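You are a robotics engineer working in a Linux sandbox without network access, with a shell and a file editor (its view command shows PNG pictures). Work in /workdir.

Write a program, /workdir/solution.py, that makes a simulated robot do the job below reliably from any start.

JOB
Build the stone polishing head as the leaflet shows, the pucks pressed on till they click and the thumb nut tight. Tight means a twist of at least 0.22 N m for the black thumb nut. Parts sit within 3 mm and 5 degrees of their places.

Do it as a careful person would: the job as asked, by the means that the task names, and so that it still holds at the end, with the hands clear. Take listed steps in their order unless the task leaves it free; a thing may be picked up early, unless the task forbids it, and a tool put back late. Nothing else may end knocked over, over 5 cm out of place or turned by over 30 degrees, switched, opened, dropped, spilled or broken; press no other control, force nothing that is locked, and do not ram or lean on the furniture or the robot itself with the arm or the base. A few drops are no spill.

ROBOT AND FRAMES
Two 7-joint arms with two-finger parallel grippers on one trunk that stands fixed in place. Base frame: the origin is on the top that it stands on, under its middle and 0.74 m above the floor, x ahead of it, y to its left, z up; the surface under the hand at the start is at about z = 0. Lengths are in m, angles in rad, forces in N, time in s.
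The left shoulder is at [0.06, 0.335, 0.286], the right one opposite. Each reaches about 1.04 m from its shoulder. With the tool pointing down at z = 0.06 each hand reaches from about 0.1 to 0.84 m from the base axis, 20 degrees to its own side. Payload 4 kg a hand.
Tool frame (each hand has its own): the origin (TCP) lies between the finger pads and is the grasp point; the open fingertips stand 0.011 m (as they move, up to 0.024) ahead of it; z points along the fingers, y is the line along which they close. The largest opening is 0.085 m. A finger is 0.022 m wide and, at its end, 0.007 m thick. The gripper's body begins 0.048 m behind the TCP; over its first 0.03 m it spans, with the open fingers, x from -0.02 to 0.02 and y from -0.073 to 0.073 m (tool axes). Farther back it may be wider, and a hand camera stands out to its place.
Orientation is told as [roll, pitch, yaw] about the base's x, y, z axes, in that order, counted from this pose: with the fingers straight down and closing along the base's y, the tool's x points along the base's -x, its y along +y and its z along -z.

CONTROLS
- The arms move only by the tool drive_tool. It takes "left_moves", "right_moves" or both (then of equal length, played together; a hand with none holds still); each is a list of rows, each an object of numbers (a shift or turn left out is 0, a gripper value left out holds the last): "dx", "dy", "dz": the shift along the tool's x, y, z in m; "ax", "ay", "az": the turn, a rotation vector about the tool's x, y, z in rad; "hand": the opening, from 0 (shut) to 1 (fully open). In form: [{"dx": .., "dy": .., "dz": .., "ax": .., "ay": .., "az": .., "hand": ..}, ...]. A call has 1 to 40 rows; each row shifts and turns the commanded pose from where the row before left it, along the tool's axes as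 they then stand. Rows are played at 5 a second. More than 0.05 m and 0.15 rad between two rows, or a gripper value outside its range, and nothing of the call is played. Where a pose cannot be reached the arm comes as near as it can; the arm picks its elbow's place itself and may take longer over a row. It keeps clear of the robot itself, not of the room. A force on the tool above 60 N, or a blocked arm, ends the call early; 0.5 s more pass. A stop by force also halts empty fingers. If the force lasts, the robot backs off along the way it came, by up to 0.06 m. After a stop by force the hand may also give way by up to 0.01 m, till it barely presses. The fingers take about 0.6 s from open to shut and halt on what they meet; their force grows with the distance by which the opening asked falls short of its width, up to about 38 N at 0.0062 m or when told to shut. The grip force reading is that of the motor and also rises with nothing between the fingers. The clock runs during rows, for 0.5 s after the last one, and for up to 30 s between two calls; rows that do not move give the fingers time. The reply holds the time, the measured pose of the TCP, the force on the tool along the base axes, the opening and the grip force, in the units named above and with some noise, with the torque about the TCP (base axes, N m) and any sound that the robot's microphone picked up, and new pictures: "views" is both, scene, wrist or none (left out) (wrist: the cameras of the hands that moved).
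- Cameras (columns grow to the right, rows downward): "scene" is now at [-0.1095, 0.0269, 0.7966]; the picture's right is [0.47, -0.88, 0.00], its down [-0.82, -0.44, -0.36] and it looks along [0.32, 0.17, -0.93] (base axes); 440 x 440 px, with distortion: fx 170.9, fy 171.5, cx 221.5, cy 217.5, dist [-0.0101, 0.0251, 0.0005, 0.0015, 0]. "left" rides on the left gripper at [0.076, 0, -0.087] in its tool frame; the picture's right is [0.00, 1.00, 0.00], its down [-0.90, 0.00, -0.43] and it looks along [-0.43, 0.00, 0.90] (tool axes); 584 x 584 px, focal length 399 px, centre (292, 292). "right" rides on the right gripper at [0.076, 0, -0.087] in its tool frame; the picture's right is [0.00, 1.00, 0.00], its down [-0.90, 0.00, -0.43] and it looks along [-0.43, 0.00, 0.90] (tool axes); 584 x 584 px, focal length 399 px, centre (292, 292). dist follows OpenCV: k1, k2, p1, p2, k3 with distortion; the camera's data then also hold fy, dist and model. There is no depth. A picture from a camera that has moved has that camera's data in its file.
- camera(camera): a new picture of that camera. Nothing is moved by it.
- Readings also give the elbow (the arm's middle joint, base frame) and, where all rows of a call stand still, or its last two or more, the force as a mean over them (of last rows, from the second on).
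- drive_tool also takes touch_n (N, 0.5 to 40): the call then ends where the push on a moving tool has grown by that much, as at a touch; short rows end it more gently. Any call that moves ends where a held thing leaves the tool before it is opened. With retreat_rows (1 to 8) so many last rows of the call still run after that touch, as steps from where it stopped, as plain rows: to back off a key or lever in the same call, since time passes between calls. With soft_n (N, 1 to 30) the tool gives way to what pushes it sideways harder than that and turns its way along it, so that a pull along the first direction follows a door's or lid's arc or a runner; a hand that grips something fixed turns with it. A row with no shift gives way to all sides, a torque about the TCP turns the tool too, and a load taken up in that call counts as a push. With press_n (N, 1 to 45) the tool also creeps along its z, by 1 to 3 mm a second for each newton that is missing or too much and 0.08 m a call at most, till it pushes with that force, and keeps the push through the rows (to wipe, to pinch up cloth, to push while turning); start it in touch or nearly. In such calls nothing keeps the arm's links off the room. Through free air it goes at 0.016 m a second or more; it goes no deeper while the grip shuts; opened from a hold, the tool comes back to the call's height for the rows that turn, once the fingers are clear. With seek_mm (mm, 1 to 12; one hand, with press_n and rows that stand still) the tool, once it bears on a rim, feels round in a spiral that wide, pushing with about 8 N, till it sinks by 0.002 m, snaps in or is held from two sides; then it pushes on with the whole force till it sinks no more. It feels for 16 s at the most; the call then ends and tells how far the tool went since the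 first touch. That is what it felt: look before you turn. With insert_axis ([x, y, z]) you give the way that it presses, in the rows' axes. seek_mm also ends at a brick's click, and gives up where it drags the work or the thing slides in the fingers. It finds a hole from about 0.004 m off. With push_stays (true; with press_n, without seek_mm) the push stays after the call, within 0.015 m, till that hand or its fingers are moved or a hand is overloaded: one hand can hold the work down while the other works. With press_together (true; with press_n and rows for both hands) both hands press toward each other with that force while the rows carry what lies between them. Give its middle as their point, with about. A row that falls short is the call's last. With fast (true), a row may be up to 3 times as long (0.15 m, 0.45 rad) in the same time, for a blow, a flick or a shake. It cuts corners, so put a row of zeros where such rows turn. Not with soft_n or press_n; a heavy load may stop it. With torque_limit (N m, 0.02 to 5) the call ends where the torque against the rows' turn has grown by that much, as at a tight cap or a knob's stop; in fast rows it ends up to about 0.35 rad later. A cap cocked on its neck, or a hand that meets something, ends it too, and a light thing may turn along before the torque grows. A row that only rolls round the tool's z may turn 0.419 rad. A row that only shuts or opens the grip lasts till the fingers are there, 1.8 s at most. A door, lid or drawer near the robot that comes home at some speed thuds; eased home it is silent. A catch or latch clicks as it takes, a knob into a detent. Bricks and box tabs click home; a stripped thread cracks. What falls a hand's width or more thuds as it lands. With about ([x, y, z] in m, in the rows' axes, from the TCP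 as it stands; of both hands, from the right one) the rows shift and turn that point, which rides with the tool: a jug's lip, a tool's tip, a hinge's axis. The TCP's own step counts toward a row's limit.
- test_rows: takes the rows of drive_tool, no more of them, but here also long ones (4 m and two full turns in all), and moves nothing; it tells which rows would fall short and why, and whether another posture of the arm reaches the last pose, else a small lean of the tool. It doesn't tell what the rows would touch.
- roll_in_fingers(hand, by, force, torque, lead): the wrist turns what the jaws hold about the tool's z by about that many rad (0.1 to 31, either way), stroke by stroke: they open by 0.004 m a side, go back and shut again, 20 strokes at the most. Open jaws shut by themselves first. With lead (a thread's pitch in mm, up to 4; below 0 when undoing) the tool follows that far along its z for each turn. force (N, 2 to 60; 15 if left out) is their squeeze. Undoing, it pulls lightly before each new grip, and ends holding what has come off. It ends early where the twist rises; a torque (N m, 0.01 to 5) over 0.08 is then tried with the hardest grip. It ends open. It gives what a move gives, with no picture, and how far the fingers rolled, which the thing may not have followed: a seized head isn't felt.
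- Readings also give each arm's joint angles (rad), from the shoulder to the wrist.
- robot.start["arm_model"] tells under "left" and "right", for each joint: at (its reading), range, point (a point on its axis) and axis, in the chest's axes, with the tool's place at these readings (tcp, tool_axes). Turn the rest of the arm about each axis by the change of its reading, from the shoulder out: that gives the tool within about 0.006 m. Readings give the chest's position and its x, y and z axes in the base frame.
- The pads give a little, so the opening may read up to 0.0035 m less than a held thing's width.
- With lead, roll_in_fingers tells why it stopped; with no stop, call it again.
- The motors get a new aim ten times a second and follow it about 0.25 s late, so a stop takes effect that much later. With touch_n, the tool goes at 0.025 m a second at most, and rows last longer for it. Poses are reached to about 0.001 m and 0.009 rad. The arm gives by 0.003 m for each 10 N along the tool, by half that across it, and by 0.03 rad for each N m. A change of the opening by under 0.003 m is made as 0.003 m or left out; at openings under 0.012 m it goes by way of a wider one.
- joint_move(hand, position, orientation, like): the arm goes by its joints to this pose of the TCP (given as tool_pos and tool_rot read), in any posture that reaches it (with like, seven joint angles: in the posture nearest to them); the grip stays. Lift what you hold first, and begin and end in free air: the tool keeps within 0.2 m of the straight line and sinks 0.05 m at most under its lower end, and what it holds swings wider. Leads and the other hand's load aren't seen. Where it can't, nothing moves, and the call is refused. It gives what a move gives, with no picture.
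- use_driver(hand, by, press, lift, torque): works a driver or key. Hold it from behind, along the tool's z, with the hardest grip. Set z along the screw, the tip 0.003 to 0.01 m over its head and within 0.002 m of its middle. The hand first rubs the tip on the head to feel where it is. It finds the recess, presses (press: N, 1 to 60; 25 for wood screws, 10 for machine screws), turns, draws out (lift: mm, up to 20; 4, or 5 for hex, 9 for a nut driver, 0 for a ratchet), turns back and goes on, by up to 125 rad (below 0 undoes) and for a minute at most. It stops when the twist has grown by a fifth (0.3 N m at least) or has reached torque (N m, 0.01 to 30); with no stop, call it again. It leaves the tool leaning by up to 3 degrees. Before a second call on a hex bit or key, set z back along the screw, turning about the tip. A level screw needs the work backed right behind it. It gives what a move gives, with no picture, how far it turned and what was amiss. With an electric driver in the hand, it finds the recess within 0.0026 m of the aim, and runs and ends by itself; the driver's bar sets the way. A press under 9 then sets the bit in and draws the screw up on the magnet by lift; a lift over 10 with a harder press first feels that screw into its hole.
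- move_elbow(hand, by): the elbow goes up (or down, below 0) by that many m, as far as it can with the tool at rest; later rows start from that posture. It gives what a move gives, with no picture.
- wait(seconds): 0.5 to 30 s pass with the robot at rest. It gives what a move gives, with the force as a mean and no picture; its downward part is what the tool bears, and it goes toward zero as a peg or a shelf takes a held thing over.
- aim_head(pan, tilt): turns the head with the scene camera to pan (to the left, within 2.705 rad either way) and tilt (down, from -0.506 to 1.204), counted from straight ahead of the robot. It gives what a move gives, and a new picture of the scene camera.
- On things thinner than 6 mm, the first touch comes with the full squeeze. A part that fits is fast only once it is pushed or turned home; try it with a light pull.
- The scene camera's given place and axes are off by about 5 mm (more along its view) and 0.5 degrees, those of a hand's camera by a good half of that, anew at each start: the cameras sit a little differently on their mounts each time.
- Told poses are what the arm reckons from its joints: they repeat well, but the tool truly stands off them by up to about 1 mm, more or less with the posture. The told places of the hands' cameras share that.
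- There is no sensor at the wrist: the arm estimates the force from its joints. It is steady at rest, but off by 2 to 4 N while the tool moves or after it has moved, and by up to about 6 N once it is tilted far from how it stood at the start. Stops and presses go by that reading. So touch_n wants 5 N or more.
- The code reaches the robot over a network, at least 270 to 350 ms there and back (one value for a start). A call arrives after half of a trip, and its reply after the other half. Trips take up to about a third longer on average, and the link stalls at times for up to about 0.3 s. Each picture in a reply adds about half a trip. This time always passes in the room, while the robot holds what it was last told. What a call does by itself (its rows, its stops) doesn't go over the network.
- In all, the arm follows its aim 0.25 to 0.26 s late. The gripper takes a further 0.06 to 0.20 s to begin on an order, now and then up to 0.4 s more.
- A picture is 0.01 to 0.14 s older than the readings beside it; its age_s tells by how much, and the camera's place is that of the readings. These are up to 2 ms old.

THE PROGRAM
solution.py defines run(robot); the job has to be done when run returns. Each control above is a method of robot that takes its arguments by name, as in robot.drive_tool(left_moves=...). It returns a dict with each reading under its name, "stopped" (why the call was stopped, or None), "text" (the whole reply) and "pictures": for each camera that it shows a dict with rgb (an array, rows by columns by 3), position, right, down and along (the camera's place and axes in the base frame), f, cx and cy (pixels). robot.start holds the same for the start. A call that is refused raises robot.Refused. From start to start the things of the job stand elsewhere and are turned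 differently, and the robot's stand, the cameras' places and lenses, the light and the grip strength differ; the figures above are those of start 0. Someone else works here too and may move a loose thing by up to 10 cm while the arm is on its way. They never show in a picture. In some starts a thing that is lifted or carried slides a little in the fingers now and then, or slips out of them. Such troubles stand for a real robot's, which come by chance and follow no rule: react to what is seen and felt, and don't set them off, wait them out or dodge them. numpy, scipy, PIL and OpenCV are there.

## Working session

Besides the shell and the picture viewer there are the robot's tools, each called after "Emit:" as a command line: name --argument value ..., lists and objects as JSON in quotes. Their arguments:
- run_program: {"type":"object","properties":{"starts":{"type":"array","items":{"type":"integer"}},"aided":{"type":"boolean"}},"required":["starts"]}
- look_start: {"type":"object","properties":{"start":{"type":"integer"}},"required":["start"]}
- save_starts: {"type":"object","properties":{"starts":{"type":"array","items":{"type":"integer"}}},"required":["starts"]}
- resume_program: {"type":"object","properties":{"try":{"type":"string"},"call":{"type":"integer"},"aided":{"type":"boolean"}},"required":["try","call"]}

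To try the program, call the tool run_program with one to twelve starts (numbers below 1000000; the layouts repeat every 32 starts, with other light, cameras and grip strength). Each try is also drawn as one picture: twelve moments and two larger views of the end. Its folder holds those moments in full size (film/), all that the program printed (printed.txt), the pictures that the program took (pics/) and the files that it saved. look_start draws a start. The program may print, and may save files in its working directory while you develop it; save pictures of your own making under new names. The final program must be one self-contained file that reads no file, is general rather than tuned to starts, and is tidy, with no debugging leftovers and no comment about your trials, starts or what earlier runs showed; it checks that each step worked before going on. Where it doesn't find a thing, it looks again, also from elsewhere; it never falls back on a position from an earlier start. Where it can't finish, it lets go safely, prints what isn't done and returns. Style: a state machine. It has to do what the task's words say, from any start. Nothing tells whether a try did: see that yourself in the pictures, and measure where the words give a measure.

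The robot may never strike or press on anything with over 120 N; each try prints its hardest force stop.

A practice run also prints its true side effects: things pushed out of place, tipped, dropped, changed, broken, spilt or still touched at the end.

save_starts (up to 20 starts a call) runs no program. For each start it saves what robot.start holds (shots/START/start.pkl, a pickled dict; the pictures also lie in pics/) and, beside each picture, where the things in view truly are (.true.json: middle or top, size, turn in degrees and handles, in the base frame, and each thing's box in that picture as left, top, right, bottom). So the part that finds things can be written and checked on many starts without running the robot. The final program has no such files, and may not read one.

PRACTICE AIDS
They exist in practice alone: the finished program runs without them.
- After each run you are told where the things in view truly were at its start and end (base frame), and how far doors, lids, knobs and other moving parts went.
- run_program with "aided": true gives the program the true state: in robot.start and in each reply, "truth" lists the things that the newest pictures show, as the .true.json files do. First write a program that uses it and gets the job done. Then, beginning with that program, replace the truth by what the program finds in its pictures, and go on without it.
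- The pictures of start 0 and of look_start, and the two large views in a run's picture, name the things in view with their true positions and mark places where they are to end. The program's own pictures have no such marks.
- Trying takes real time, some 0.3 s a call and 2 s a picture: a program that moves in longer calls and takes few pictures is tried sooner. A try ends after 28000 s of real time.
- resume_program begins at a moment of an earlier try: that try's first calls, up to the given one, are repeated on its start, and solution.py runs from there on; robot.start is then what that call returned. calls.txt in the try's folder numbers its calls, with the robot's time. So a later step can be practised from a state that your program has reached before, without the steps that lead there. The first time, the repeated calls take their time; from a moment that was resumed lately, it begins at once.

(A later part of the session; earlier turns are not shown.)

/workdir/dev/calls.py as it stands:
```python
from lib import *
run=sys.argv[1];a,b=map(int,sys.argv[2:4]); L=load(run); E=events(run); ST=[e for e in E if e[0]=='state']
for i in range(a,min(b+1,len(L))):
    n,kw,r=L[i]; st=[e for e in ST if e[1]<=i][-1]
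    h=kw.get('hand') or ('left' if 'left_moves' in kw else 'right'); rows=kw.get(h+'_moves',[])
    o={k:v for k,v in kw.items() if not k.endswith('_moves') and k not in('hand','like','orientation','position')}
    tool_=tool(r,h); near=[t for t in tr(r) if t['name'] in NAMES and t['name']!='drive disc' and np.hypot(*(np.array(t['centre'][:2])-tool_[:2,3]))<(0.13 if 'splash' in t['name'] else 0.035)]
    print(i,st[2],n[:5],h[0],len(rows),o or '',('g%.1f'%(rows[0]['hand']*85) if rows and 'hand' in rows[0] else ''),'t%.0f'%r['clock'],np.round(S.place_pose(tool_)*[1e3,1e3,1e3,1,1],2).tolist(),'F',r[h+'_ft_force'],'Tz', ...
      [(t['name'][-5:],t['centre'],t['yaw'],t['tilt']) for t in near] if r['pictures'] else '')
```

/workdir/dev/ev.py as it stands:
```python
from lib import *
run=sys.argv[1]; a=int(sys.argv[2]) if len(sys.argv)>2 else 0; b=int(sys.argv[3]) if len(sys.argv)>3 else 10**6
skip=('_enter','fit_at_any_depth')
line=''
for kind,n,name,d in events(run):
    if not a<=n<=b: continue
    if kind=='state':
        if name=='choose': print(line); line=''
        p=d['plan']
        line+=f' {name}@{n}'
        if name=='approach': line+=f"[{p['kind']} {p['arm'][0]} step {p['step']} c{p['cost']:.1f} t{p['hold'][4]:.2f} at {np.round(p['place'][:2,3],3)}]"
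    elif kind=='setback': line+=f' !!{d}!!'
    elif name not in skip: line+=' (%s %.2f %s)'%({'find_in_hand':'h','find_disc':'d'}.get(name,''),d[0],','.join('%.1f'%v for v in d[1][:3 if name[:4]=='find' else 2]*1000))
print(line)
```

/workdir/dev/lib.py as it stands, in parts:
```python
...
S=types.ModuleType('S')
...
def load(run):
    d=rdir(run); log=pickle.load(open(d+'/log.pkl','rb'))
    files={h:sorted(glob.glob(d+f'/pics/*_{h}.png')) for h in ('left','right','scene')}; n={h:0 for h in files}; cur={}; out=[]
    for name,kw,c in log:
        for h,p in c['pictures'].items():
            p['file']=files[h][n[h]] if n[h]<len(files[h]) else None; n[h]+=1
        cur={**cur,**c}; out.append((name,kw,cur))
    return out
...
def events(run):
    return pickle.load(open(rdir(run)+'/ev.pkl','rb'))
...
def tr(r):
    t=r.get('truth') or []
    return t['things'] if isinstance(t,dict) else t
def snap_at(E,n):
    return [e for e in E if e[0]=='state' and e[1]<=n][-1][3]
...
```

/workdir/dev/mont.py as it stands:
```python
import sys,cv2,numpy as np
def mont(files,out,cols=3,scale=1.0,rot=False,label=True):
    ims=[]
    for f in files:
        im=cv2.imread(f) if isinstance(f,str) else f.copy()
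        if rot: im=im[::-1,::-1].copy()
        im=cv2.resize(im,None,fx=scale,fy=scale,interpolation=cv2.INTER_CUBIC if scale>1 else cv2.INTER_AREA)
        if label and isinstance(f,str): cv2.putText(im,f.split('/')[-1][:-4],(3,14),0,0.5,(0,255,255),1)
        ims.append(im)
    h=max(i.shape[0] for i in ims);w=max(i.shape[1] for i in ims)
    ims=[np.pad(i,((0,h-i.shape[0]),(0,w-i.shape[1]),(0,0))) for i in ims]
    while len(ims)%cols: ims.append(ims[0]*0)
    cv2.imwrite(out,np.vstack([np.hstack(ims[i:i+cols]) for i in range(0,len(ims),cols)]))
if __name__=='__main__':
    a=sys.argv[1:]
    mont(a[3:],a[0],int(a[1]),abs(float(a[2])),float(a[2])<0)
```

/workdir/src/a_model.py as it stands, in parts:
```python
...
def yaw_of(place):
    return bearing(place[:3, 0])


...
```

```bash
cd /workdir/dev; cat > grips.py <<'E'
from lib import *
for run in sys.argv[1:]:
    L=load(run); E=events(run); ST=[e for e in E if e[0]=='state']; print(run)
    for i,(n,kw,r) in enumerate(L):
        for h in ('left','right'):
            rows=kw.get(h+'_moves') or []
            if rows and 'hand' in rows[0]:
                st=[e for e in ST if e[1]<=i][-1]
                if st[2]=='grasp': print('  ',i,st[3]['plan']['kind'][:5],h[0],'ask %.1f'%(rows[0]['hand']*85),[(round(L[j][2][h+'_grip_width']*1e3,1),L[j][2][h+'_finger_force']) for j in (i-1,i,i+1,i+2,i+4)],(r.get('stopped') or '')[30:60])
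E
python3 grips.py 14:0 14:2 14:27 | cut -c1-200
```

```text
14:0
   41 cushi r ask 41.0 [(55.9, 0.1), (38.9, 27.1), (45.5, 0.1), (45.5, 0.1), (55.7, 0.1)] 
   51 cushi r ask 41.0 [(55.7, 0.0), (42.1, 4.1), (42.1, 4.3), (42.1, 3.4), (42.1, 4.0)] 
   72 cushi r ask 41.0 [(56.4, 0.1), (41.2, 0.0), (47.1, 0.1), (47.1, 0.0), (55.9, 0.0)] 
   88 cushi r ask 41.0 [(55.9, 0.0), (42.3, 7.0), (42.3, 6.8), (42.3, 6.9), (42.3, 7.1)] 
   109 cushi r ask 41.0 [(56.4, 0.0), (41.2, 18.7), (47.6, 0.1), (47.6, 0.1), (56.4, 0.1)] 
   119 cushi r ask 41.0 [(56.4, 0.0), (43.2, 0.0), (41.6, 3.9), (41.6, 4.0), (41.6, 3.3)]  the held thing left the tool;
14:2
   41 cushi r ask 41.0 [(56.4, 0.1), (42.8, 5.3), (42.8, 5.3), (42.8, 5.4), (42.8, 4.2)] 
   60 cushi r ask 41.0 [(56.4, 0.1), (42.1, 2.4), (42.1, 2.8), (42.1, 2.5), (42.1, 2.2)] 
   81 cushi r ask 41.0 [(56.4, 0.0), (42.8, 4.0), (42.8, 4.2), (42.8, 4.0), (42.8, 3.3)] 
   107 puck r ask 0.0 [(62.1, 0.1), (49.9, 37.9), (49.9, 38.0), (49.9, 37.8), (49.9, 37.6)] 
   134 puck r ask 0.0 [(62.3, 0.0), (49.7, 37.7), (49.7, 37.5), (49.7, 37.6), (49.7, 37.7)] 
   159 puck r ask 0.0 [(62.8, 0.0), (49.7, 38.1), (49.7, 37.7), (49.7, 38.0), (49.7, 37.8)] 
   183 brush r ask 0.0 [(40.0, 0.0), (28.1, 37.9), (28.1, 37.9), (28.1, 37.7), (28.1, 37.8)] 
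   205 brush r ask 0.0 [(40.0, 0.0), (28.1, 37.6), (28.1, 38.1), (28.1, 37.9), (28.1, 37.9)] 
   224 brush r ask 0.0 [(40.0, 0.1), (28.1, 37.9), (28.1, 38.2), (28.1, 37.4), (28.1, 38.3)] 
   250 washe r ask 0.0 [(68.1, 0.0), (55.7, 37.1), (55.7, 37.9), (55.7, 37.7), (55.7, 38.0)] 
   272 thumb r ask 0.0 [(43.9, 0.0), (33.6, 37.5), (33.6, 37.9), (33.6, 37.9), (33.6, 37.9)] 
   410 splas l ask 0.0 [(17.9, 0.1), (5.5, 36.7), (5.5, 36.5), (5.5, 36.6), (5.5, 36.5)] 
   431 splas l ask 0.0 [(17.9, 0.0), (6.4, 36.8), (6.4, 37.3), (6.4, 37.3), (6.4, 36.9)] 
   452 splas l ask 0.0 [(17.9, 0.1), (6.0, 37.4), (6.0, 37.4), (6.0, 36.5), (6.0, 37.0)] 
   474 splas l ask 0.0 [(17.9, 0.0), (6.9, 37.7), (6.9, 38.5), (6.9, 37.6), (6.9, 37.5)] 
   498 splas l ask 0.0 [(17.9, 0.1), (6.0, 36.8), (6.0, 36.7), (6.0, 36.4), (6.0, 0.1)] 
   515 splas l ask 0.0 [(17.9, 0.2), (5.5, 36.7), (5.5, 36.8), (5.5, 36.2), (5.5, 36.7)] 
   538 splas l ask 0.0 [(17.9, 0.1), (5.5, 36.2), (5.5, 36.3), (5.5, 36.5), (5.5, 36.1)] 
14:27
   40 cushi r ask 41.0 [(56.0, 0.1), (42.8, 4.3), (42.8, 3.9), (42.8, 4.4), (42.8, 4.4)] 
   59 cushi r ask 41.0 [(56.3, 0.0), (42.8, 4.1), (42.8, 3.8), (42.8, 3.5), (42.8, 4.0)] 
   78 cushi r ask 41.0 [(56.3, 0.2), (42.8, 4.2), (42.8, 4.3), (42.8, 4.3), (42.8, 4.1)] 
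   97 puck r ask 0.0 [(62.5, 0.0), (49.7, 30.6), (49.7, 30.4), (49.7, 31.1), (49.7, 30.3)] 
   134 puck l ask 0.0 [(62.5, 0.0), (49.7, 30.2), (49.7, 31.5), (49.7, 30.3), (49.7, 31.1)] 
   168 puck r ask 0.0 [(62.5, 0.1), (50.0, 30.8), (50.0, 30.9), (50.0, 30.5), (50.0, 30.5)] 
   205 brush r ask 0.0 [(40.0, 0.1), (28.1, 31.2), (28.1, 30.4), (28.1, 31.0), (0.0, 23.2)] 
   222 brush r ask 0.0 [(40.0, 0.1), (28.1, 30.6), (28.1, 31.7), (28.1, 31.0), (28.1, 30.6)] 
   252 brush r ask 0.0 [(40.0, 0.0), (28.1, 31.1), (28.1, 30.6), (28.1, 30.8), (28.1, 30.8)] 
   276 brush r ask 0.0 [(40.0, 0.1), (0.0, 24.9), (5.9, 0.1), (5.9, 0.1), (40.0, 0.0)] 
   300 brush r ask 0.0 [(40.0, 0.1), (28.1, 30.4), (28.1, 30.3), (28.1, 30.8), (28.1, 30.5)] 
   321 brush r ask 0.0 [(40.0, 0.1), (28.1, 30.7), (28.1, 30.7), (28.1, 30.9), (28.1, 31.3)] 
   345 washe r ask 0.0 [(68.0, 0.0), (55.6, 31.0), (55.6, 30.6), (55.6, 31.1), (55.6, 30.5)] 
   365 thumb r ask 0.0 [(43.9, 0.1), (33.7, 30.6), (33.7, 30.7), (33.7, 30.9), (33.7, 30.9)] 
   540 splas l ask 0.0 [(18.7, 0.0), (6.8, 31.0), (6.8, 30.5), (6.8, 31.0), (6.8, 30.6)] 
```

```bash
cd /workdir/dev; python3 ev.py 14:2 395 600 | cut -c1-900; python3 calls.py 14:2 405 425 | cut -c1-250
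```

```text
 choose@401 approach@401[splash ring l step 11 c0.4 t-0.10 at [0.725 0.131]] ( 0.91 0.2,-0.1) grasp@407 (h 0.92 2.2,0.8,0.0) carry@412 align@415 (h 0.46 -0.0,-0.1,0.8) (h 0.89 -1.5,-0.3,-6.2) (d 0.15 -1.2,2.1,-0.0) !!the drive disc is not where it was!! recover@416 carry@416 set_down@419 (h 0.56 0.0,0.2,-4.6) (h 0.90 -0.2,0.5,-3.1)
 choose@424 approach@424[splash ring l step 11 c0.2 t0.00 at [0.737 0.134]] ( 0.94 3.8,-0.2) grasp@428 (h 0.94 1.0,-1.1,0.0) carry@433 align@436 (h 0.99 0.0,0.2,-1.1) (d 0.18 2.7,1.4,-0.2) !!the drive disc is not where it was!! recover@437 carry@437 set_down@439 (h 0.94 0.0,0.0,-0.3)
 choose@444 approach@444[splash ring l step 11 c0.2 t0.00 at [0.738 0.133]] ( 0.92 -0.9,-0.5) grasp@449 (h 0.94 0.8,-0.8,0.0) carry@454 align@457 (h 0.96 0.0,0.2,-1.1) (d 0.19 -3.8,-1.2,0.9) !!the drive disc is not where it was!! recover@458 carry@458 set_down@460 (h 0.95 0.0,-0.0,-0.6)
 choose@465 approach@465[splash ring l step 11 c0.4 t0.00 at [0.738 0.132]] ( 0.92 -2.7,0.1) grasp@471 (h 0.81 0.7,0.4,0.0) carry@476 align@480 (h 0.88 0.0,-0.2,-1.0) (d 0.21 -3.3,3.0,-0.2) !!the drive disc is not where it was!! recover@481 carry@481 set_down@484 (h 0.96 -0.0,0.0,0.3)
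 choose@489 approach@489[splash ring l step 11 c0.4 t0.00 at [0.739 0.132]] ( 0.94 1.0,-1.7) grasp@495 (h 0.92 2.0,-0.8,0.0) carry@500 !!stopped in row 2 (left hand): the held thing left the tool; the commanded pose is now the measured one!! recover@502 search@504
 choose@507 approach@507[splash ring l step 11 c0.4 t0.00 at [0.734 0.129]] ( 0.94 -0.6,1.7) grasp@512 (h 0.86 -0.5,-0.6,0.0) carry@517 align@521 (h 0.90 0.0,0.2,-1.1) (d 0.16 1.2,4.1,0.6) !!the drive disc is not where it was!! recover@522 carry@522 set_down@524 (h 0.92 -0.0,-0.0,0.1) !!the splash ring met something over the table!! recover@527 search@529
 choose@531 approach@531[splash ring l step 11 c0.4 t0.00 at [0.733 0.129]] ( 0.92 -0.1,0.9) grasp@535 (h 0.95 -0.5,-0.2,0.0) carry@540 align@545 (h 0.51 -0.0,0.2,2.7) (h 0.92 -0.7,0.5,0.0) (d 0.19 -3.2,3.4,0.4) !!the drive disc is not where it was!! recover@546 carry@546 set_down@549 (h 0.92 0.0,-0.2,-1.5) give_up@554
405 approach drive l 2   t850 [658.8, 210.5, 88.8, 0.7, -0.1] F [-1.7, -0.3, 0.7] Tz 0.06 w17.9   
406 approach drive l 1 {'views': 'wrist'}  t851 [658.7, 210.5, 89.2, 0.7, -0.1] F [-1.7, -0.2, 0.7] Tz 0.06 w17.9   [(' ring', [0.735, 0.133, 0.014], -174.0, 0)]
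407 grasp drive l 2   t853 [667.2, 212.1, 79.3, 0.7, -0.1] F [-1.3, 0.0, 1.2] Tz 0.02 w17.9   
408 grasp drive l 11 {'touch_n': 8.0}  t856 [667.5, 211.7, 43.6, 0.7, -0.1] F [-0.5, 0.3, 0.8] Tz 0.04 w17.9   
409 grasp drive l 2   t857 [666.9, 212.3, 39.3, 0.7, -0.1] F [-1.2, -0.6, 0.0] Tz 0.02 w17.9   
410 grasp drive l 1  g0.0 t858 [667.1, 212.3, 39.5, 0.7, -0.1] F [-0.8, -0.6, 0.5] Tz 0.03 w5.5   
411 grasp drive l 1 {'views': 'wrist'}  t859 [667.0, 212.3, 39.5, 0.7, -0.1] F [-1.1, -0.5, 1.0] Tz -0.02 w5.5   [(' ring', [0.736, 0.135, 0.014], -172.0, 0)]
412 carry drive l 3   t861 [667.1, 212.8, 59.8, 0.7, -0.1] F [0.2, 0.6, -1.5] Tz 0.01 w5.5   
413 carry drive l 2   t862 [666.9, 213.1, 101.8, 0.7, -0.1] F [0.0, 0.4, -0.6] Tz 0.01 w5.5   
414 carry drive l 9   t865 [478.1, 207.7, 101.7, 0.07, -0.09] F [-0.6, -0.5, 0.3] Tz 0.0 w5.5   
415 align drive l 1 {'views': 'wrist'}  t866 [478.4, 207.7, 101.6, 0.07, -0.1] F [-0.8, -0.3, 0.4] Tz 0.0 w5.5   [(' ring', [0.487, 0.104, 0.068], 152.0, 2)]
416 carry drive l 3   t868 [478.8, 208.5, 121.6, 0.07, -0.1] F [-0.6, 0.6, -1.5] Tz -0.02 w5.5   
417 carry drive l 8   t870 [573.3, 64.3, 112.3, 0.38, -0.1] F [-0.6, -0.4, 0.1] Tz -0.03 w5.5   
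418 carry drive l 8   t873 [668.5, 212.2, 101.2, 0.69, -0.1] F [-0.3, -0.3, -1.2] Tz 0.0 w5.5   
419 set_down drive l 1 {'views': 'wrist'}  t874 [668.5, 211.9, 101.2, 0.69, -0.1] F [-0.4, -0.6, -0.8] Tz 0.0 w5.5   [(' ring', [0.736, 0.134, 0.064], -172.0, 3)]
420 set_down drive l 3   t876 [669.4, 213.3, 78.7, 0.69, -0.06] F [0.0, -0.4, -1.1] Tz 0.0 w5.5   
421 set_down drive l 10 {'touch_n': 8.0}  t878 [669.7, 212.7, 47.1, 0.69, -0.06] F [0.0, -0.9, 2.7] Tz 0.02 w5.5   
422 set_down drive l 1  g13.3 t880 [669.7, 213.5, 44.8, 0.69, -0.06] F [-0.2, -0.4, 1.2] Tz -0.04 w12.9   
423 set_down drive l 5   t881 [669.1, 213.2, 95.5, 0.69, -0.06] F [0.0, 0.2, 0.2] Tz -0.04 w12.9   
424 approach drive l 1  g18.3 t883 [669.1, 213.2, 95.4, 0.69, -0.06] F [0.0, 0.2, 0.2] Tz 0.01 w17.9   
425 approach drive l 13   t886 [669.9, 55.5, 92.2, -0.7, -0.0] F [-0.3, 0.3, 0.5] Tz -0.05 w17.9   
```

```bash
cd /workdir/dev; python3 show.py 14:2 405 460 3 0.75
```

```text
(no output)
```

View /workdir/dev/m.png

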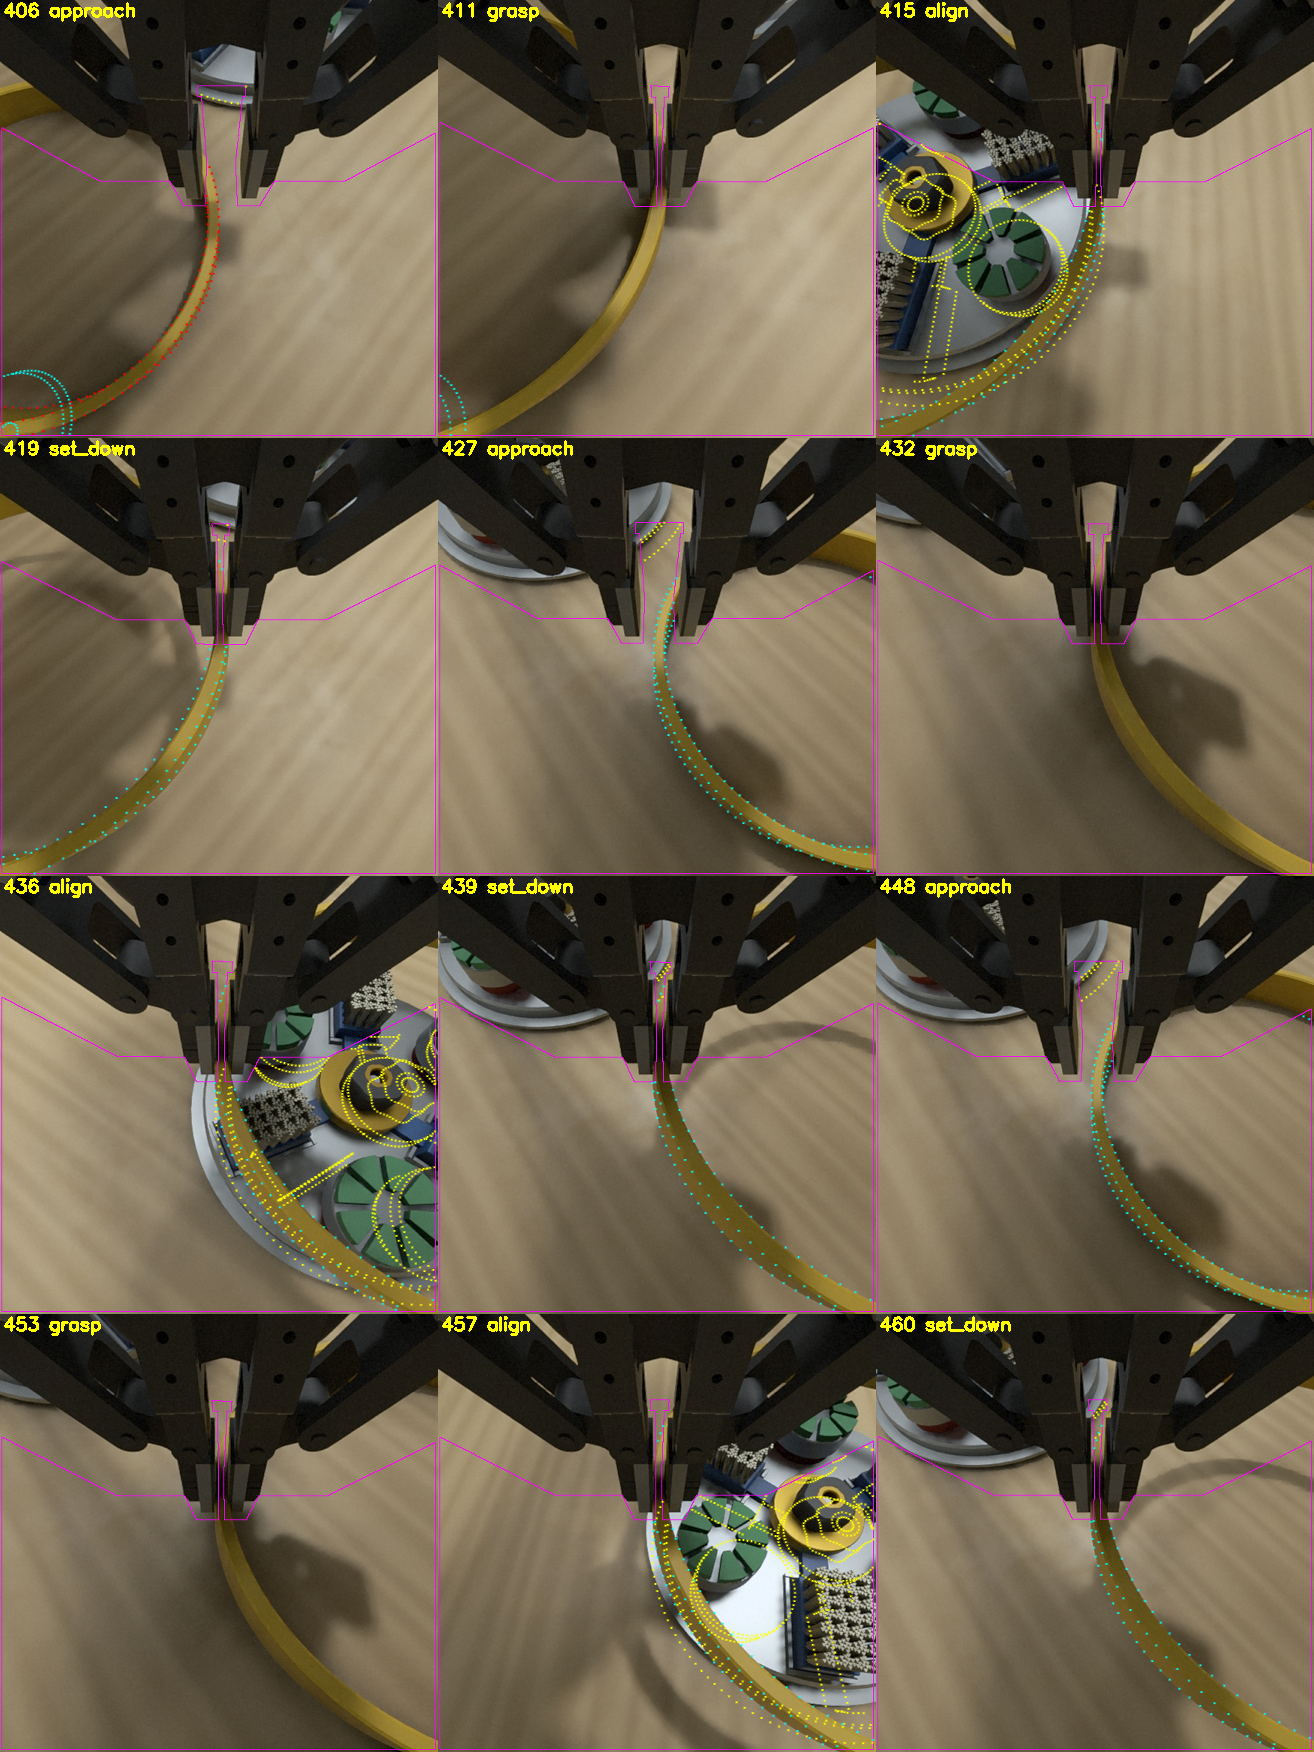

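```bash
cd /workdir/dev; python3 ev.py 14:2 260 402 | cut -c1-900; cat ../runs/014_start2/printed.txt | grep -a stroke | cut -c1-900; python3 calls.py 14:2 278 400 | cut -c1-200 | awk 'NR<22 || NR>75'
```

```text
 (h 0.59 -0.0,-0.0,-0.5) (d 0.58 -0.2,0.0,-0.1) insert@261 release@262 check@264 (d 0.67 0.4,-0.0,-0.0) ( 0.72 -0.7,-0.7)
 choose@265 approach@265[thumb nut r step 10 c0.2 t0.00 at [0.136 0.107]] ( 0.64 0.4,0.7) grasp@269 (h 0.65 0.4,0.1,0.0) carry@274 align@277 (h 0.60 0.0,0.1,-0.4) (d 0.60 -0.2,-0.0,-0.2) (h 0.61 0.0,0.1,0.3) (d 0.60 0.1,-0.1,-0.2) insert@281 screw@282 release@384 check@386 (d 0.61 0.3,0.0,0.0) ( 0.56 0.1,-0.4)
 choose@387 calibrate@390
 choose@401 approach@401[splash ring l step 11 c0.4 t-0.10 at [0.725 0.131]]
   gap 0.6   stroke 0.32 -0.02 66.6   stroke 0.42 -0.02 66.5   stroke 1.08 0.23 66.4   stroke 1.75 0.06 66.1   stroke 2.42 0.03 66.4   stroke 3.08 0.00 63.2   stroke 3.75 0.11 63.3   stroke 4.42 -0.14 63.4   stroke 5.08 -0.25 59.8   stroke 5.75 0.01 60.3   stroke 6.09 0.18 59.7   stroke 6.12 0.35 60.8   stroke 6.14 0.51 61.0   check th 0.56 [ 0.1 -0.4]
278 align drive r 3   t520 [486.2, 104.5, 73.0, 1.28, 0.0] F [-0.9, 0.9, 0.8] Tz -0.1 w33.6   
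279 align drive r 1 {'views': 'wrist'}  t521 [486.3, 104.6, 73.2, 1.28, 0.0] F [-0.9, 0.8, 0.8] Tz -0.1 w33.6   [('asher', [0.486, 0.105, 0.029], -138.0, 0), ('b nut', [0.486, 0.105, 0.055], -16.0, 0)
280 align drive r 2   t523 [486.2, 103.4, 72.0, 1.28, 0.0] F [-1.0, 1.0, 1.1] Tz 0.02 w33.6   
281 insert drive r 7 {'touch_n': 8.0}  t525 [486.4, 103.8, 67.1, 1.28, 0.0] F [-1.3, -0.9, 1.1] Tz -0.28 w33.6 stopped in row 7 (right hand): the force on the tool changed by as much as was asked; the
282 screw drive r 2   t526 [486.4, 103.8, 67.0, 1.28, 0.0] F [-2.2, -1.9, 4.0] Tz -0.29 w33.6   
283 screw drive r 22 {'torque_limit': 0.4}  t533 [485.8, 104.9, 66.7, -0.65, 0.0] F [-0.3, 1.7, 1.4] Tz -0.16 w33.6 stopped in row 16 (right hand): the torque grew by the amount asked; the commanded p
284 screw drive r 2   t534 [485.9, 104.9, 66.7, -0.73, 0.0] F [0.3, 0.8, 1.5] Tz -0.09 w33.6   
285 screw drive r 3   t536 [485.9, 104.9, 66.7, -0.73, 0.0] F [0.2, 0.8, 1.2] Tz -0.11 w33.6   
286 screw drive r 1  g39.0 t537 [485.9, 104.9, 66.6, -0.73, 0.0] F [0.0, 0.5, 1.2] Tz -0.1 w39.1   
287 screw drive r 3   t539 [485.9, 104.9, 66.6, -0.73, 0.0] F [0.0, 0.5, 1.2] Tz -0.09 w39.1   
288 screw drive r 2   t540 [486.1, 103.8, 66.5, -0.73, 0.0] F [0.2, 1.2, 0.8] Tz 0.03 w39.1   
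289 screw drive r 1  g0.0 t541 [486.5, 104.3, 66.7, -0.73, 0.0] F [1.3, 2.7, 0.9] Tz -0.12 w33.6   
290 screw drive r 2   t542 [486.4, 104.3, 66.7, -0.73, 0.0] F [1.9, 3.5, 3.3] Tz -0.14 w33.6   
291 screw drive r 6 {'torque_limit': 0.4}  t544 [486.4, 104.2, 66.5, -1.33, 0.01] F [0.1, 1.8, 3.9] Tz -0.11 w33.6   
292 screw drive r 2   t546 [486.4, 104.2, 66.5, -1.33, 0.01] F [1.3, 3.0, 0.8] Tz -0.1 w33.6   
293 screw drive r 3   t547 [486.4, 104.2, 66.5, -1.33, 0.01] F [1.3, 2.9, 0.8] Tz -0.09 w33.6   
294 screw drive r 1  g39.0 t549 [486.4, 104.1, 66.4, -1.33, 0.01] F [-1.5, -0.7, 0.8] Tz -0.09 w39.1   
295 screw drive r 3   t550 [486.4, 104.2, 66.5, -1.33, 0.01] F [-1.5, -0.7, 0.8] Tz -0.07 w39.1   
296 screw drive r 34   t558 [486.0, 103.1, 67.0, 2.86, 0.01] F [0.0, 0.6, -0.3] Tz -0.19 w39.1   
297 screw drive r 1  g0.0 t559 [486.1, 104.3, 67.4, 2.86, 0.01] F [0.3, 2.5, -0.5] Tz -0.25 w33.6   
298 screw drive r 2   t560 [486.1, 104.3, 67.4, 2.86, 0.01] F [0.1, 1.7, 3.6] Tz -0.25 w33.6   
353 screw drive r 1  g0.0 t733 [485.7, 104.5, 60.4, 2.86, 0.01] F [-0.7, -0.3, 0.9] Tz -0.02 w33.6   
354 screw drive r 2   t734 [485.7, 104.5, 60.4, 2.86, 0.01] F [-1.4, -1.1, 3.8] Tz -0.05 w33.6   
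355 screw drive r 34 {'torque_limit': 0.4}  t742 [486.6, 103.4, 59.4, -1.32, 0.01] F [-1.0, -0.2, 3.9] Tz -0.06 w33.6   
356 screw drive r 2   t744 [486.6, 103.4, 59.4, -1.32, 0.01] F [-1.7, 0.5, 0.4] Tz -0.07 w33.6   
357 screw drive r 3   t745 [486.6, 103.4, 59.4, -1.32, 0.01] F [-2.6, 0.3, 0.4] Tz -0.08 w33.6   
358 screw drive r 1  g39.0 t747 [487.2, 103.8, 60.1, -1.32, 0.01] F [-0.7, 0.2, 1.6] Tz -0.09 w39.1   
359 screw drive r 3   t748 [487.2, 103.8, 60.3, -1.32, 0.01] F [-0.7, 0.2, 1.5] Tz -0.09 w39.1   
360 screw drive r 34   t756 [485.4, 103.7, 59.9, 2.86, 0.01] F [-1.0, 0.3, 1.2] Tz -0.25 w39.1   
361 screw drive r 1  g0.0 t757 [485.8, 104.4, 60.2, 2.85, 0.01] F [-1.2, 0.4, 1.3] Tz -0.23 w33.6   
362 screw drive r 2   t758 [485.8, 104.4, 60.2, 2.85, 0.01] F [-2.8, -1.3, 6.2] Tz -0.24 w33.6   
363 screw drive r 34 {'torque_limit': 0.4}  t764 [486.1, 104.2, 59.8, 0.8, 0.01] F [0.7, 1.2, 0.2] Tz -0.2 w32.4 stopped in row 17 (right hand): the torque grew by the amount asked; the commanded pose
364 screw drive r 2   t765 [486.1, 104.1, 59.8, 0.74, 0.01] F [-0.5, -0.4, 1.6] Tz 0.41 w32.4   
365 screw drive r 3   t766 [486.0, 104.1, 59.8, 0.74, 0.01] F [0.0, -1.1, 1.6] Tz 0.16 w32.4   
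366 screw drive r 1  g39.0 t768 [486.1, 104.0, 59.7, 0.73, 0.01] F [-1.0, -0.5, 1.7] Tz -0.03 w39.6   
367 screw drive r 3   t769 [486.0, 104.1, 59.7, 0.73, 0.01] F [-1.0, -0.5, 1.7] Tz -0.02 w39.6   
368 screw drive r 2   t770 [486.3, 103.9, 60.7, 0.73, 0.01] F [-0.5, -0.7, 1.9] Tz -0.09 w39.6   
369 screw drive r 1  g0.0 t772 [486.1, 104.3, 60.9, 0.73, 0.01] F [-0.6, 0.0, 1.9] Tz -0.12 w32.4   
370 screw drive r 2   t773 [486.1, 104.3, 60.9, 0.73, 0.01] F [-1.7, -1.0, 4.8] Tz -0.02 w32.4   
371 screw drive r 17 {'torque_limit': 0.4}  t774 [486.2, 104.4, 60.8, 0.62, 0.01] F [-1.1, 1.6, 1.8] Tz -0.51 w32.4 stopped in row 2 (right hand): the torque grew by the amount asked; the commanded po
372 screw drive r 2   t776 [486.1, 104.4, 60.8, 0.57, 0.01] F [-1.0, -0.1, 2.1] Tz 0.14 w32.4   
373 screw drive r 3   t777 [486.1, 104.4, 60.8, 0.56, 0.01] F [-0.9, 0.1, 1.4] Tz 0.09 w32.4   
374 screw drive r 1  g39.0 t778 [486.2, 104.3, 60.7, 0.55, 0.01] F [-0.6, 0.2, 1.7] Tz -0.26 w39.6   
375 screw drive r 3   t780 [486.2, 104.4, 60.8, 0.55, 0.01] F [-0.6, 0.2, 1.7] Tz -0.26 w39.6   
376 screw drive r 2   t781 [486.3, 103.0, 60.8, 0.53, 0.01] F [-0.8, 0.8, 1.9] Tz -0.17 w39.6   
377 screw drive r 1  g0.0 t782 [485.7, 104.0, 61.1, 0.54, 0.01] F [-1.5, 1.9, 2.4] Tz -0.07 w32.9   
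378 screw drive r 2   t783 [485.7, 104.0, 61.1, 0.54, 0.01] F [-1.6, 1.9, 5.4] Tz -0.08 w32.9   
379 screw drive r 16 {'torque_limit': 0.4}  t784 [485.8, 104.0, 61.0, 0.5, 0.01] F [-1.3, 0.3, 1.9] Tz -0.5 w32.4 stopped in row 2 (right hand): the torque grew by the amount asked; the commanded pose
380 screw drive r 2   t786 [485.6, 104.0, 61.0, 0.46, 0.01] F [-0.3, -0.8, 1.2] Tz 0.53 w32.4   
381 screw drive r 3   t787 [485.6, 104.0, 61.0, 0.45, 0.01] F [-0.9, -0.4, 1.4] Tz 0.41 w32.9   
382 screw drive r 1  g39.0 t789 [485.6, 104.0, 61.0, 0.43, 0.01] F [-1.0, -1.0, 0.8] Tz -0.1 w39.6   
383 screw drive r 3   t790 [485.6, 104.0, 61.0, 0.43, 0.01] F [-1.0, -1.0, 0.8] Tz -0.1 w39.6   
384 release drive r 1  g39.0 t791 [485.6, 104.0, 61.0, 0.43, 0.01] F [-1.0, -1.0, 0.8] Tz -0.1 w39.6   
385 release drive r 5   t793 [485.4, 104.6, 111.1, 0.43, 0.01] F [-0.5, 0.0, -0.4] Tz -0.17 w39.6   
386 check drive r 1 {'views': 'wrist'}  t794 [485.4, 104.6, 110.8, 0.43, 0.01] F [-0.4, -0.1, -0.5] Tz -0.17 w39.6   [('asher', [0.486, 0.105, 0.028], -138.0, 0), ('b nut', [0.486, 0.104, 0.041], -48.
387 choose drive r 13   t798 [364.2, -202.8, 401.0, 0.4, 0.0] F [-0.3, 0.4, 1.2] Tz -0.25 w39.6   
388 choose joint r 0   t802 [581.0, -169.0, 599.2, 0.3, -1.1] F [1.5, 0.4, 2.6] Tz -0.04 w39.6   
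389 choose joint l 0   t806 [363.6, 201.5, 400.9, -0.4, -0.0] F [-0.2, -0.6, 0.8] Tz 0.02 w85.1   
390 calibrate drive l 9   t809 [341.9, 32.6, 254.3, 0.35, -0.0] F [-0.2, -0.2, 1.7] Tz 0.0 w85.1   
391 calibrate drive l 8   t811 [489.0, 108.7, 125.1, 1.01, 0.01] F [-1.7, -0.5, 0.0] Tz 0.05 w85.1   
392 calibrate drive l 1 {'views': 'wrist'}  t812 [488.7, 108.3, 125.6, 1.01, 0.0] F [-1.7, -0.4, 0.1] Tz 0.04 w85.1   [('asher', [0.486, 0.105, 0.028], -138.0, 0), ('b nut', [0.486, 0.104, 0.041], -48
393 calibrate drive l 12   t818 [510.4, 96.2, 180.7, -0.29, -0.01] F [-1.0, 0.5, -0.2] Tz -0.03 w85.1   
394 calibrate drive l 1 {'views': 'wrist'}  t819 [510.3, 96.2, 180.8, -0.29, -0.01] F [-1.2, 0.4, -0.1] Tz -0.02 w85.1   [('block', [0.541, 0.108, 0.035], 3.0, 0), ('asher', [0.486, 0.105, 0.028], -13
395 calibrate drive l 5   t824 [483.5, 105.1, 105.8, -0.69, 0.0] F [-0.4, -0.2, -0.4] Tz 0.05 w85.1   
396 calibrate move_ l 0 {'by': 0.2}  t826 [483.5, 105.4, 105.5, -0.69, 0.0] F [0.5, -0.5, 0.0] Tz 0.07 w85.1  ['left hand out of reach, approached as far as the arm can: row 1'] 
397 calibrate drive l 1 {'views': 'wrist'}  t827 [483.5, 105.4, 105.4, -0.69, 0.0] F [0.6, -0.5, 0.1] Tz 0.06 w85.1   [('asher', [0.486, 0.105, 0.028], -138.0, 0), ('b nut', [0.486, 0.104, 0.041], -48
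398 calibrate drive l 12   t833 [480.1, 91.0, 148.5, -1.99, 0.0] F [-1.2, -0.1, -0.4] Tz -0.09 w85.1   
399 calibrate move_ l 0 {'by': 0.2}  t835 [480.2, 91.0, 148.3, -1.99, 0.0] F [-1.1, -0.1, 0.3] Tz -0.05 w85.1  ['left hand out of reach, approached as far as the arm can: row 1'] 
400 calibrate drive l 1 {'views': 'wrist'}  t836 [480.2, 91.0, 148.4, -1.99, 0.0] F [-1.0, 0.0, 0.3] Tz -0.03 w85.1   [('asher', [0.486, 0.105, 0.028], -138.0, 0), ('b nut', [0.486, 0.104, 0.041], -48
```

```bash
cd /workdir/dev; cat > disc.py <<'E'
from lib import *
for run in sys.argv[1:]:
    L=load(run); E=events(run); last=None; ST=[e for e in E if e[0]=='state']
    for i,(n,kw,r) in enumerate(L):
        if not r['pictures']: continue
        for t in tr(r):
            if t['name']=='drive disc':
                now=(t['centre'][:2],t['yaw']); d=snap_at(E,i+1)['disc']
                if now!=last: print(run,i,[e for e in ST if e[1]<=i+1][-1][2],now,None if d is None else (np.round(d[:2,3],4),round(np.degrees(S.yaw_of(d)),1)))
                last=now
E
python3 disc.py 14:2 14:27 | cut -c1-150; python3 - <<'E'
from lib import *
E=events('14:2')
for e in E:
    if e[0]=='state' and 380<e[1]<420: print(e[1],e[2],np.round(e[3]['disc'][:2,3],4),round(np.degrees(S.yaw_of(e[3]['disc'])),1),e[3]['mounts']['left'])
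    if e[0]=='fit' and 388<e[1]<402: print('   ',e[1],e[2],round(e[3][0],2),end='')
E
```

```text
14:2 0 survey ([0.486, 0.104], 94.0) None
14:2 415 carry ([0.47, 0.099], 85.0) (array([0.486 , 0.1042]), np.float64(-56.2))
14:27 0 survey ([0.183, 0.15], -95.0) None
14:27 267 approach ([0.183, 0.149], -95.0) (array([0.1836, 0.1494]), np.float64(-4.9))
14:27 337 approach ([0.183, 0.15], -95.0) (array([0.1837, 0.1495]), np.float64(-4.9))
14:27 528 choose ([0.184, 0.151], -95.0) (array([0.1845, 0.1502]), np.float64(-5.2))
384 release [0.4858 0.104 ] -56.1 [0. 0. 0. 0. 0. 0.]
386 check [0.4858 0.104 ] -56.1 [0. 0. 0. 0. 0. 0.]
387 choose [0.4859 0.1038] -56.2 [0. 0. 0. 0. 0. 0.]
390 calibrate [0.4859 0.1038] -56.2 [0. 0. 0. 0. 0. 0.]
    393 fit_at_any_depth 0.25    393 fit_at_any_depth 0.28    393 fit_at_any_depth 0.25    393 fit_at_any_depth 0.26    393 fit_at_any_depth 0.39    393 fit_at_any_depth 0.64    393 fit_at_any_depth 0.65    395 fit_at_any_depth 0.26    395 fit_at_any_depth 0.25    395 fit_at_any_depth 0.26    395 fit_at_any_depth 0.48    395 fit_at_any_depth 0.5    395 fit_at_any_depth 0.65    395 fit_at_any_depth 0.65    398 fit_at_any_depth 0.2    398 fit_at_any_depth 0.22    398 fit_at_any_depth 0.2    398 fit_at_any_depth 0.23    398 fit_at_any_depth 0.36    398 fit_at_any_depth 0.46    398 fit_at_any_depth 0.54    401 fit_at_any_depth 0.26    401 fit_at_any_depth 0.26    401 fit_at_any_depth 0.25    401 fit_at_any_depth 0.27    401 fit_at_any_depth 0.5    401 fit_at_any_depth 0.65    401 fit_at_any_depth 0.64401 choose [0.486  0.1042] -56.2 [ 0.0013  0.0034 -0.009  -0.0015 -0.0005 -0.0024]
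401 approach [0.486  0.1042] -56.2 [ 0.0013  0.0034 -0.009  -0.0015 -0.0005 -0.0024]
407 grasp [0.486  0.1042] -56.2 [ 0.0013  0.0034 -0.009  -0.0015 -0.0005 -0.0024]
412 carry [0.486  0.1042] -56.2 [ 0.0013  0.0034 -0.009  -0.0015 -0.0005 -0.0024]
415 align [0.486  0.1042] -56.2 [ 0.0013  0.0034 -0.009  -0.0015 -0.0005 -0.0024]
416 recover [0.486  0.1042] -56.2 [ 0.0013  0.0034 -0.009  -0.0015 -0.0005 -0.0024]
416 carry [0.486  0.1042] -56.2 [ 0.0013  0.0034 -0.009  -0.0015 -0.0005 -0.0024]
419 set_down [0.486  0.1042] -56.2 [ 0.0013  0.0034 -0.009  -0.0015 -0.0005 -0.0024]
```

```bash
cd /workdir/dev; cat t_plan.py; python3 ev.py 14:11 | cut -c1-420 | head -20; python3 - <<'E'
from lib import *
s=pickle.load(open('/workdir/shots/11/start.pkl','rb')); print(s['arm_model']['left']['range'])
E
```

```text
from lib import *
import time
def setup(s):
    r=pickle.load(open(f'../shots/{s}/start.pkl','rb'));TT=json.load(open(f'../shots/{s}/pics/000_scene.true.json'))['things'];T=truth(TT)
    class R: start=r
    b=S.Body(R); tb=S.Table(b.arms); tb.wood[:]=True
    for k,p in T:
        if k is S.DISC: tb.disc=p
        else: tb.things.append(S.Thing(k,p,3))
    l=[t for t in TT if 'leaflet' in t['name']][0]; y=np.radians(l['yaw'])+np.pi/2
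    tb.leaflets=[S.level(*l['centre'][:2],0,y)@S.level(-0.0965)]
    if s in (2,5,22,26): tb.outline=np.array([[0,-1,-0.445],[0,1,-0.415]])
    elif s==9: tb.outline=np.array([[0.707,-0.707,-0.62],[-0.707,0.707,-0.24]])
    else: tb.outline=np.array([[1,0,-0.77],[-1,0,-0.09],[0,1,-[p for k,p in T if k is S.SPLASH][0][1,3]-0.13]])
    return b,tb
if __name__=='__main__':
  for s in map(int,sys.argv[1:]):
    b,tb=setup(s); P=S.Planner(tb); todo=list(S.STEPS); cur=None; out=[]; t0=time.time()
    for n in range(30):
        if not todo: break
        k=todo[0].kind; steps=[x for x in todo if x.kind is k]
        pl=P.plan(tb.all_of(k),steps,cur)
        if pl is None: out.append('FAIL '+k.name); break
        cur=pl.arm; tb.remove(pl.thing); held=S.inverse(S.pose_place(pl.hold))
        tag=''
        try:
            cur.aim=S.pose_place(pl.pick); floor=S.CARRY+pl.hold[2]; g=pl.put.copy(); g[2]=floor
            piv=(S.level(yaw=-pl.hold[3])@S.level(*-pl.hold[:3]))[:2,3]
            legs=P.route(cur,g,floor,np.vstack([S.hand_points(k.width),S.apply(held,k.shape.points[::2])]),piv)
            z=max(l[:,2].max() for l in legs)
            if z>floor+.01: tag='^%.2f'%(z-floor)
        except S.Setback: tag='NOROUTE'
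        out.append('%s%s%s%.1f%s%s'%(k.name[0],cur.name[0].upper(),'>' if pl.step is None else '',pl.cost,'t%.1f'%pl.hold[4] if pl.hold[4] else '',tag))
        if pl.step is None: tb.things.append(S.Thing(k,S.pose_place(pl.put)@held,3))
        else: todo=[x for x in todo if x is not pl.step]; tb.head.add(k.shape,pl.step.site)
    print(s,' '.join(out),'%.0fs'%(time.time()-t0),flush=True)
 survey@1
 choose@21 calibrate@22
 choose@32 approach@32[cushion ring l step 0 c0.4 t0.10 at [0.283 0.43 ]] ( 0.92 1.0,1.7) grasp@36 (h 0.70 -0.1,-0.5,0.0) carry@41 align@44 (h 0.74 0.0,-0.1,0.0) (d 0.81 0.2,0.5,0.2) (h 0.70 0.0,-0.2,0.2) (d 0.77 -0.1,-0.4,0.2) insert@47 release@48 check@50 (d 0.85 -0.1,0.1,0.3) ( 0.76 -0.1,0.0)
 choose@51 approach@51[cushion ring l step 2 c2.3 t0.42 at [0.115 0.215]] ( 0.82 0.6,0.1) grasp@57 (h 0.69 -1.0,0.0,0.0) carry@62 align@67 (h 0.79 0.0,-0.3,-0.4) (d 0.84 0.2,-0.7,-0.6) (h 0.86 0.0,-0.3,0.5) (d 0.92 0.3,0.2,0.3) (h 0.89 0.0,-0.1,-0.3) (d 0.92 0.0,0.2,0.1) insert@73 release@75 check@77 (d 0.83 -0.2,-0.7,-0.6) ( 0.61 0.4,-0.0)
 choose@78 search@78
 choose@81 search@81
 choose@84 calibrate@90 !!no clear way for the right hand!! recover@90
 choose@92 calibrate@92 !!no clear way for the right hand!! recover@92
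 choose@94 calibrate@94 !!no clear way for the right hand!! recover@94
 choose@96 calibrate@96 !!no clear way for the right hand!! recover@96
 choose@98 calibrate@98 !!no clear way for the right hand!! recover@98
 choose@100 calibrate@100 !!no clear way for the right hand!! recover@100
 choose@102 calibrate@102 !!no clear way for the right hand!! recover@102
 choose@104 calibrate@104 !!no clear way for the right hand!! recover@104
 choose@106 calibrate@106 !!no clear way for the right hand!! recover@106
 choose@108 calibrate@108 !!no clear way for the right hand!! recover@108
 choose@110 calibrate@110 !!no clear way for the right hand!! recover@110
 choose@112 calibrate@112 !!no clear way for the right hand!! recover@112
 choose@114 calibrate@114 !!no clear way for the right hand!! recover@114 give_up@114
[[-3.05433, 3.05433], [-2.19911, 2.19911], [-3.05433, 3.05433], [0.03491, 2.53073], [-3.05433, 3.05433], [-2.04204, 2.04204], [-3.05433, 3.05433]]
```

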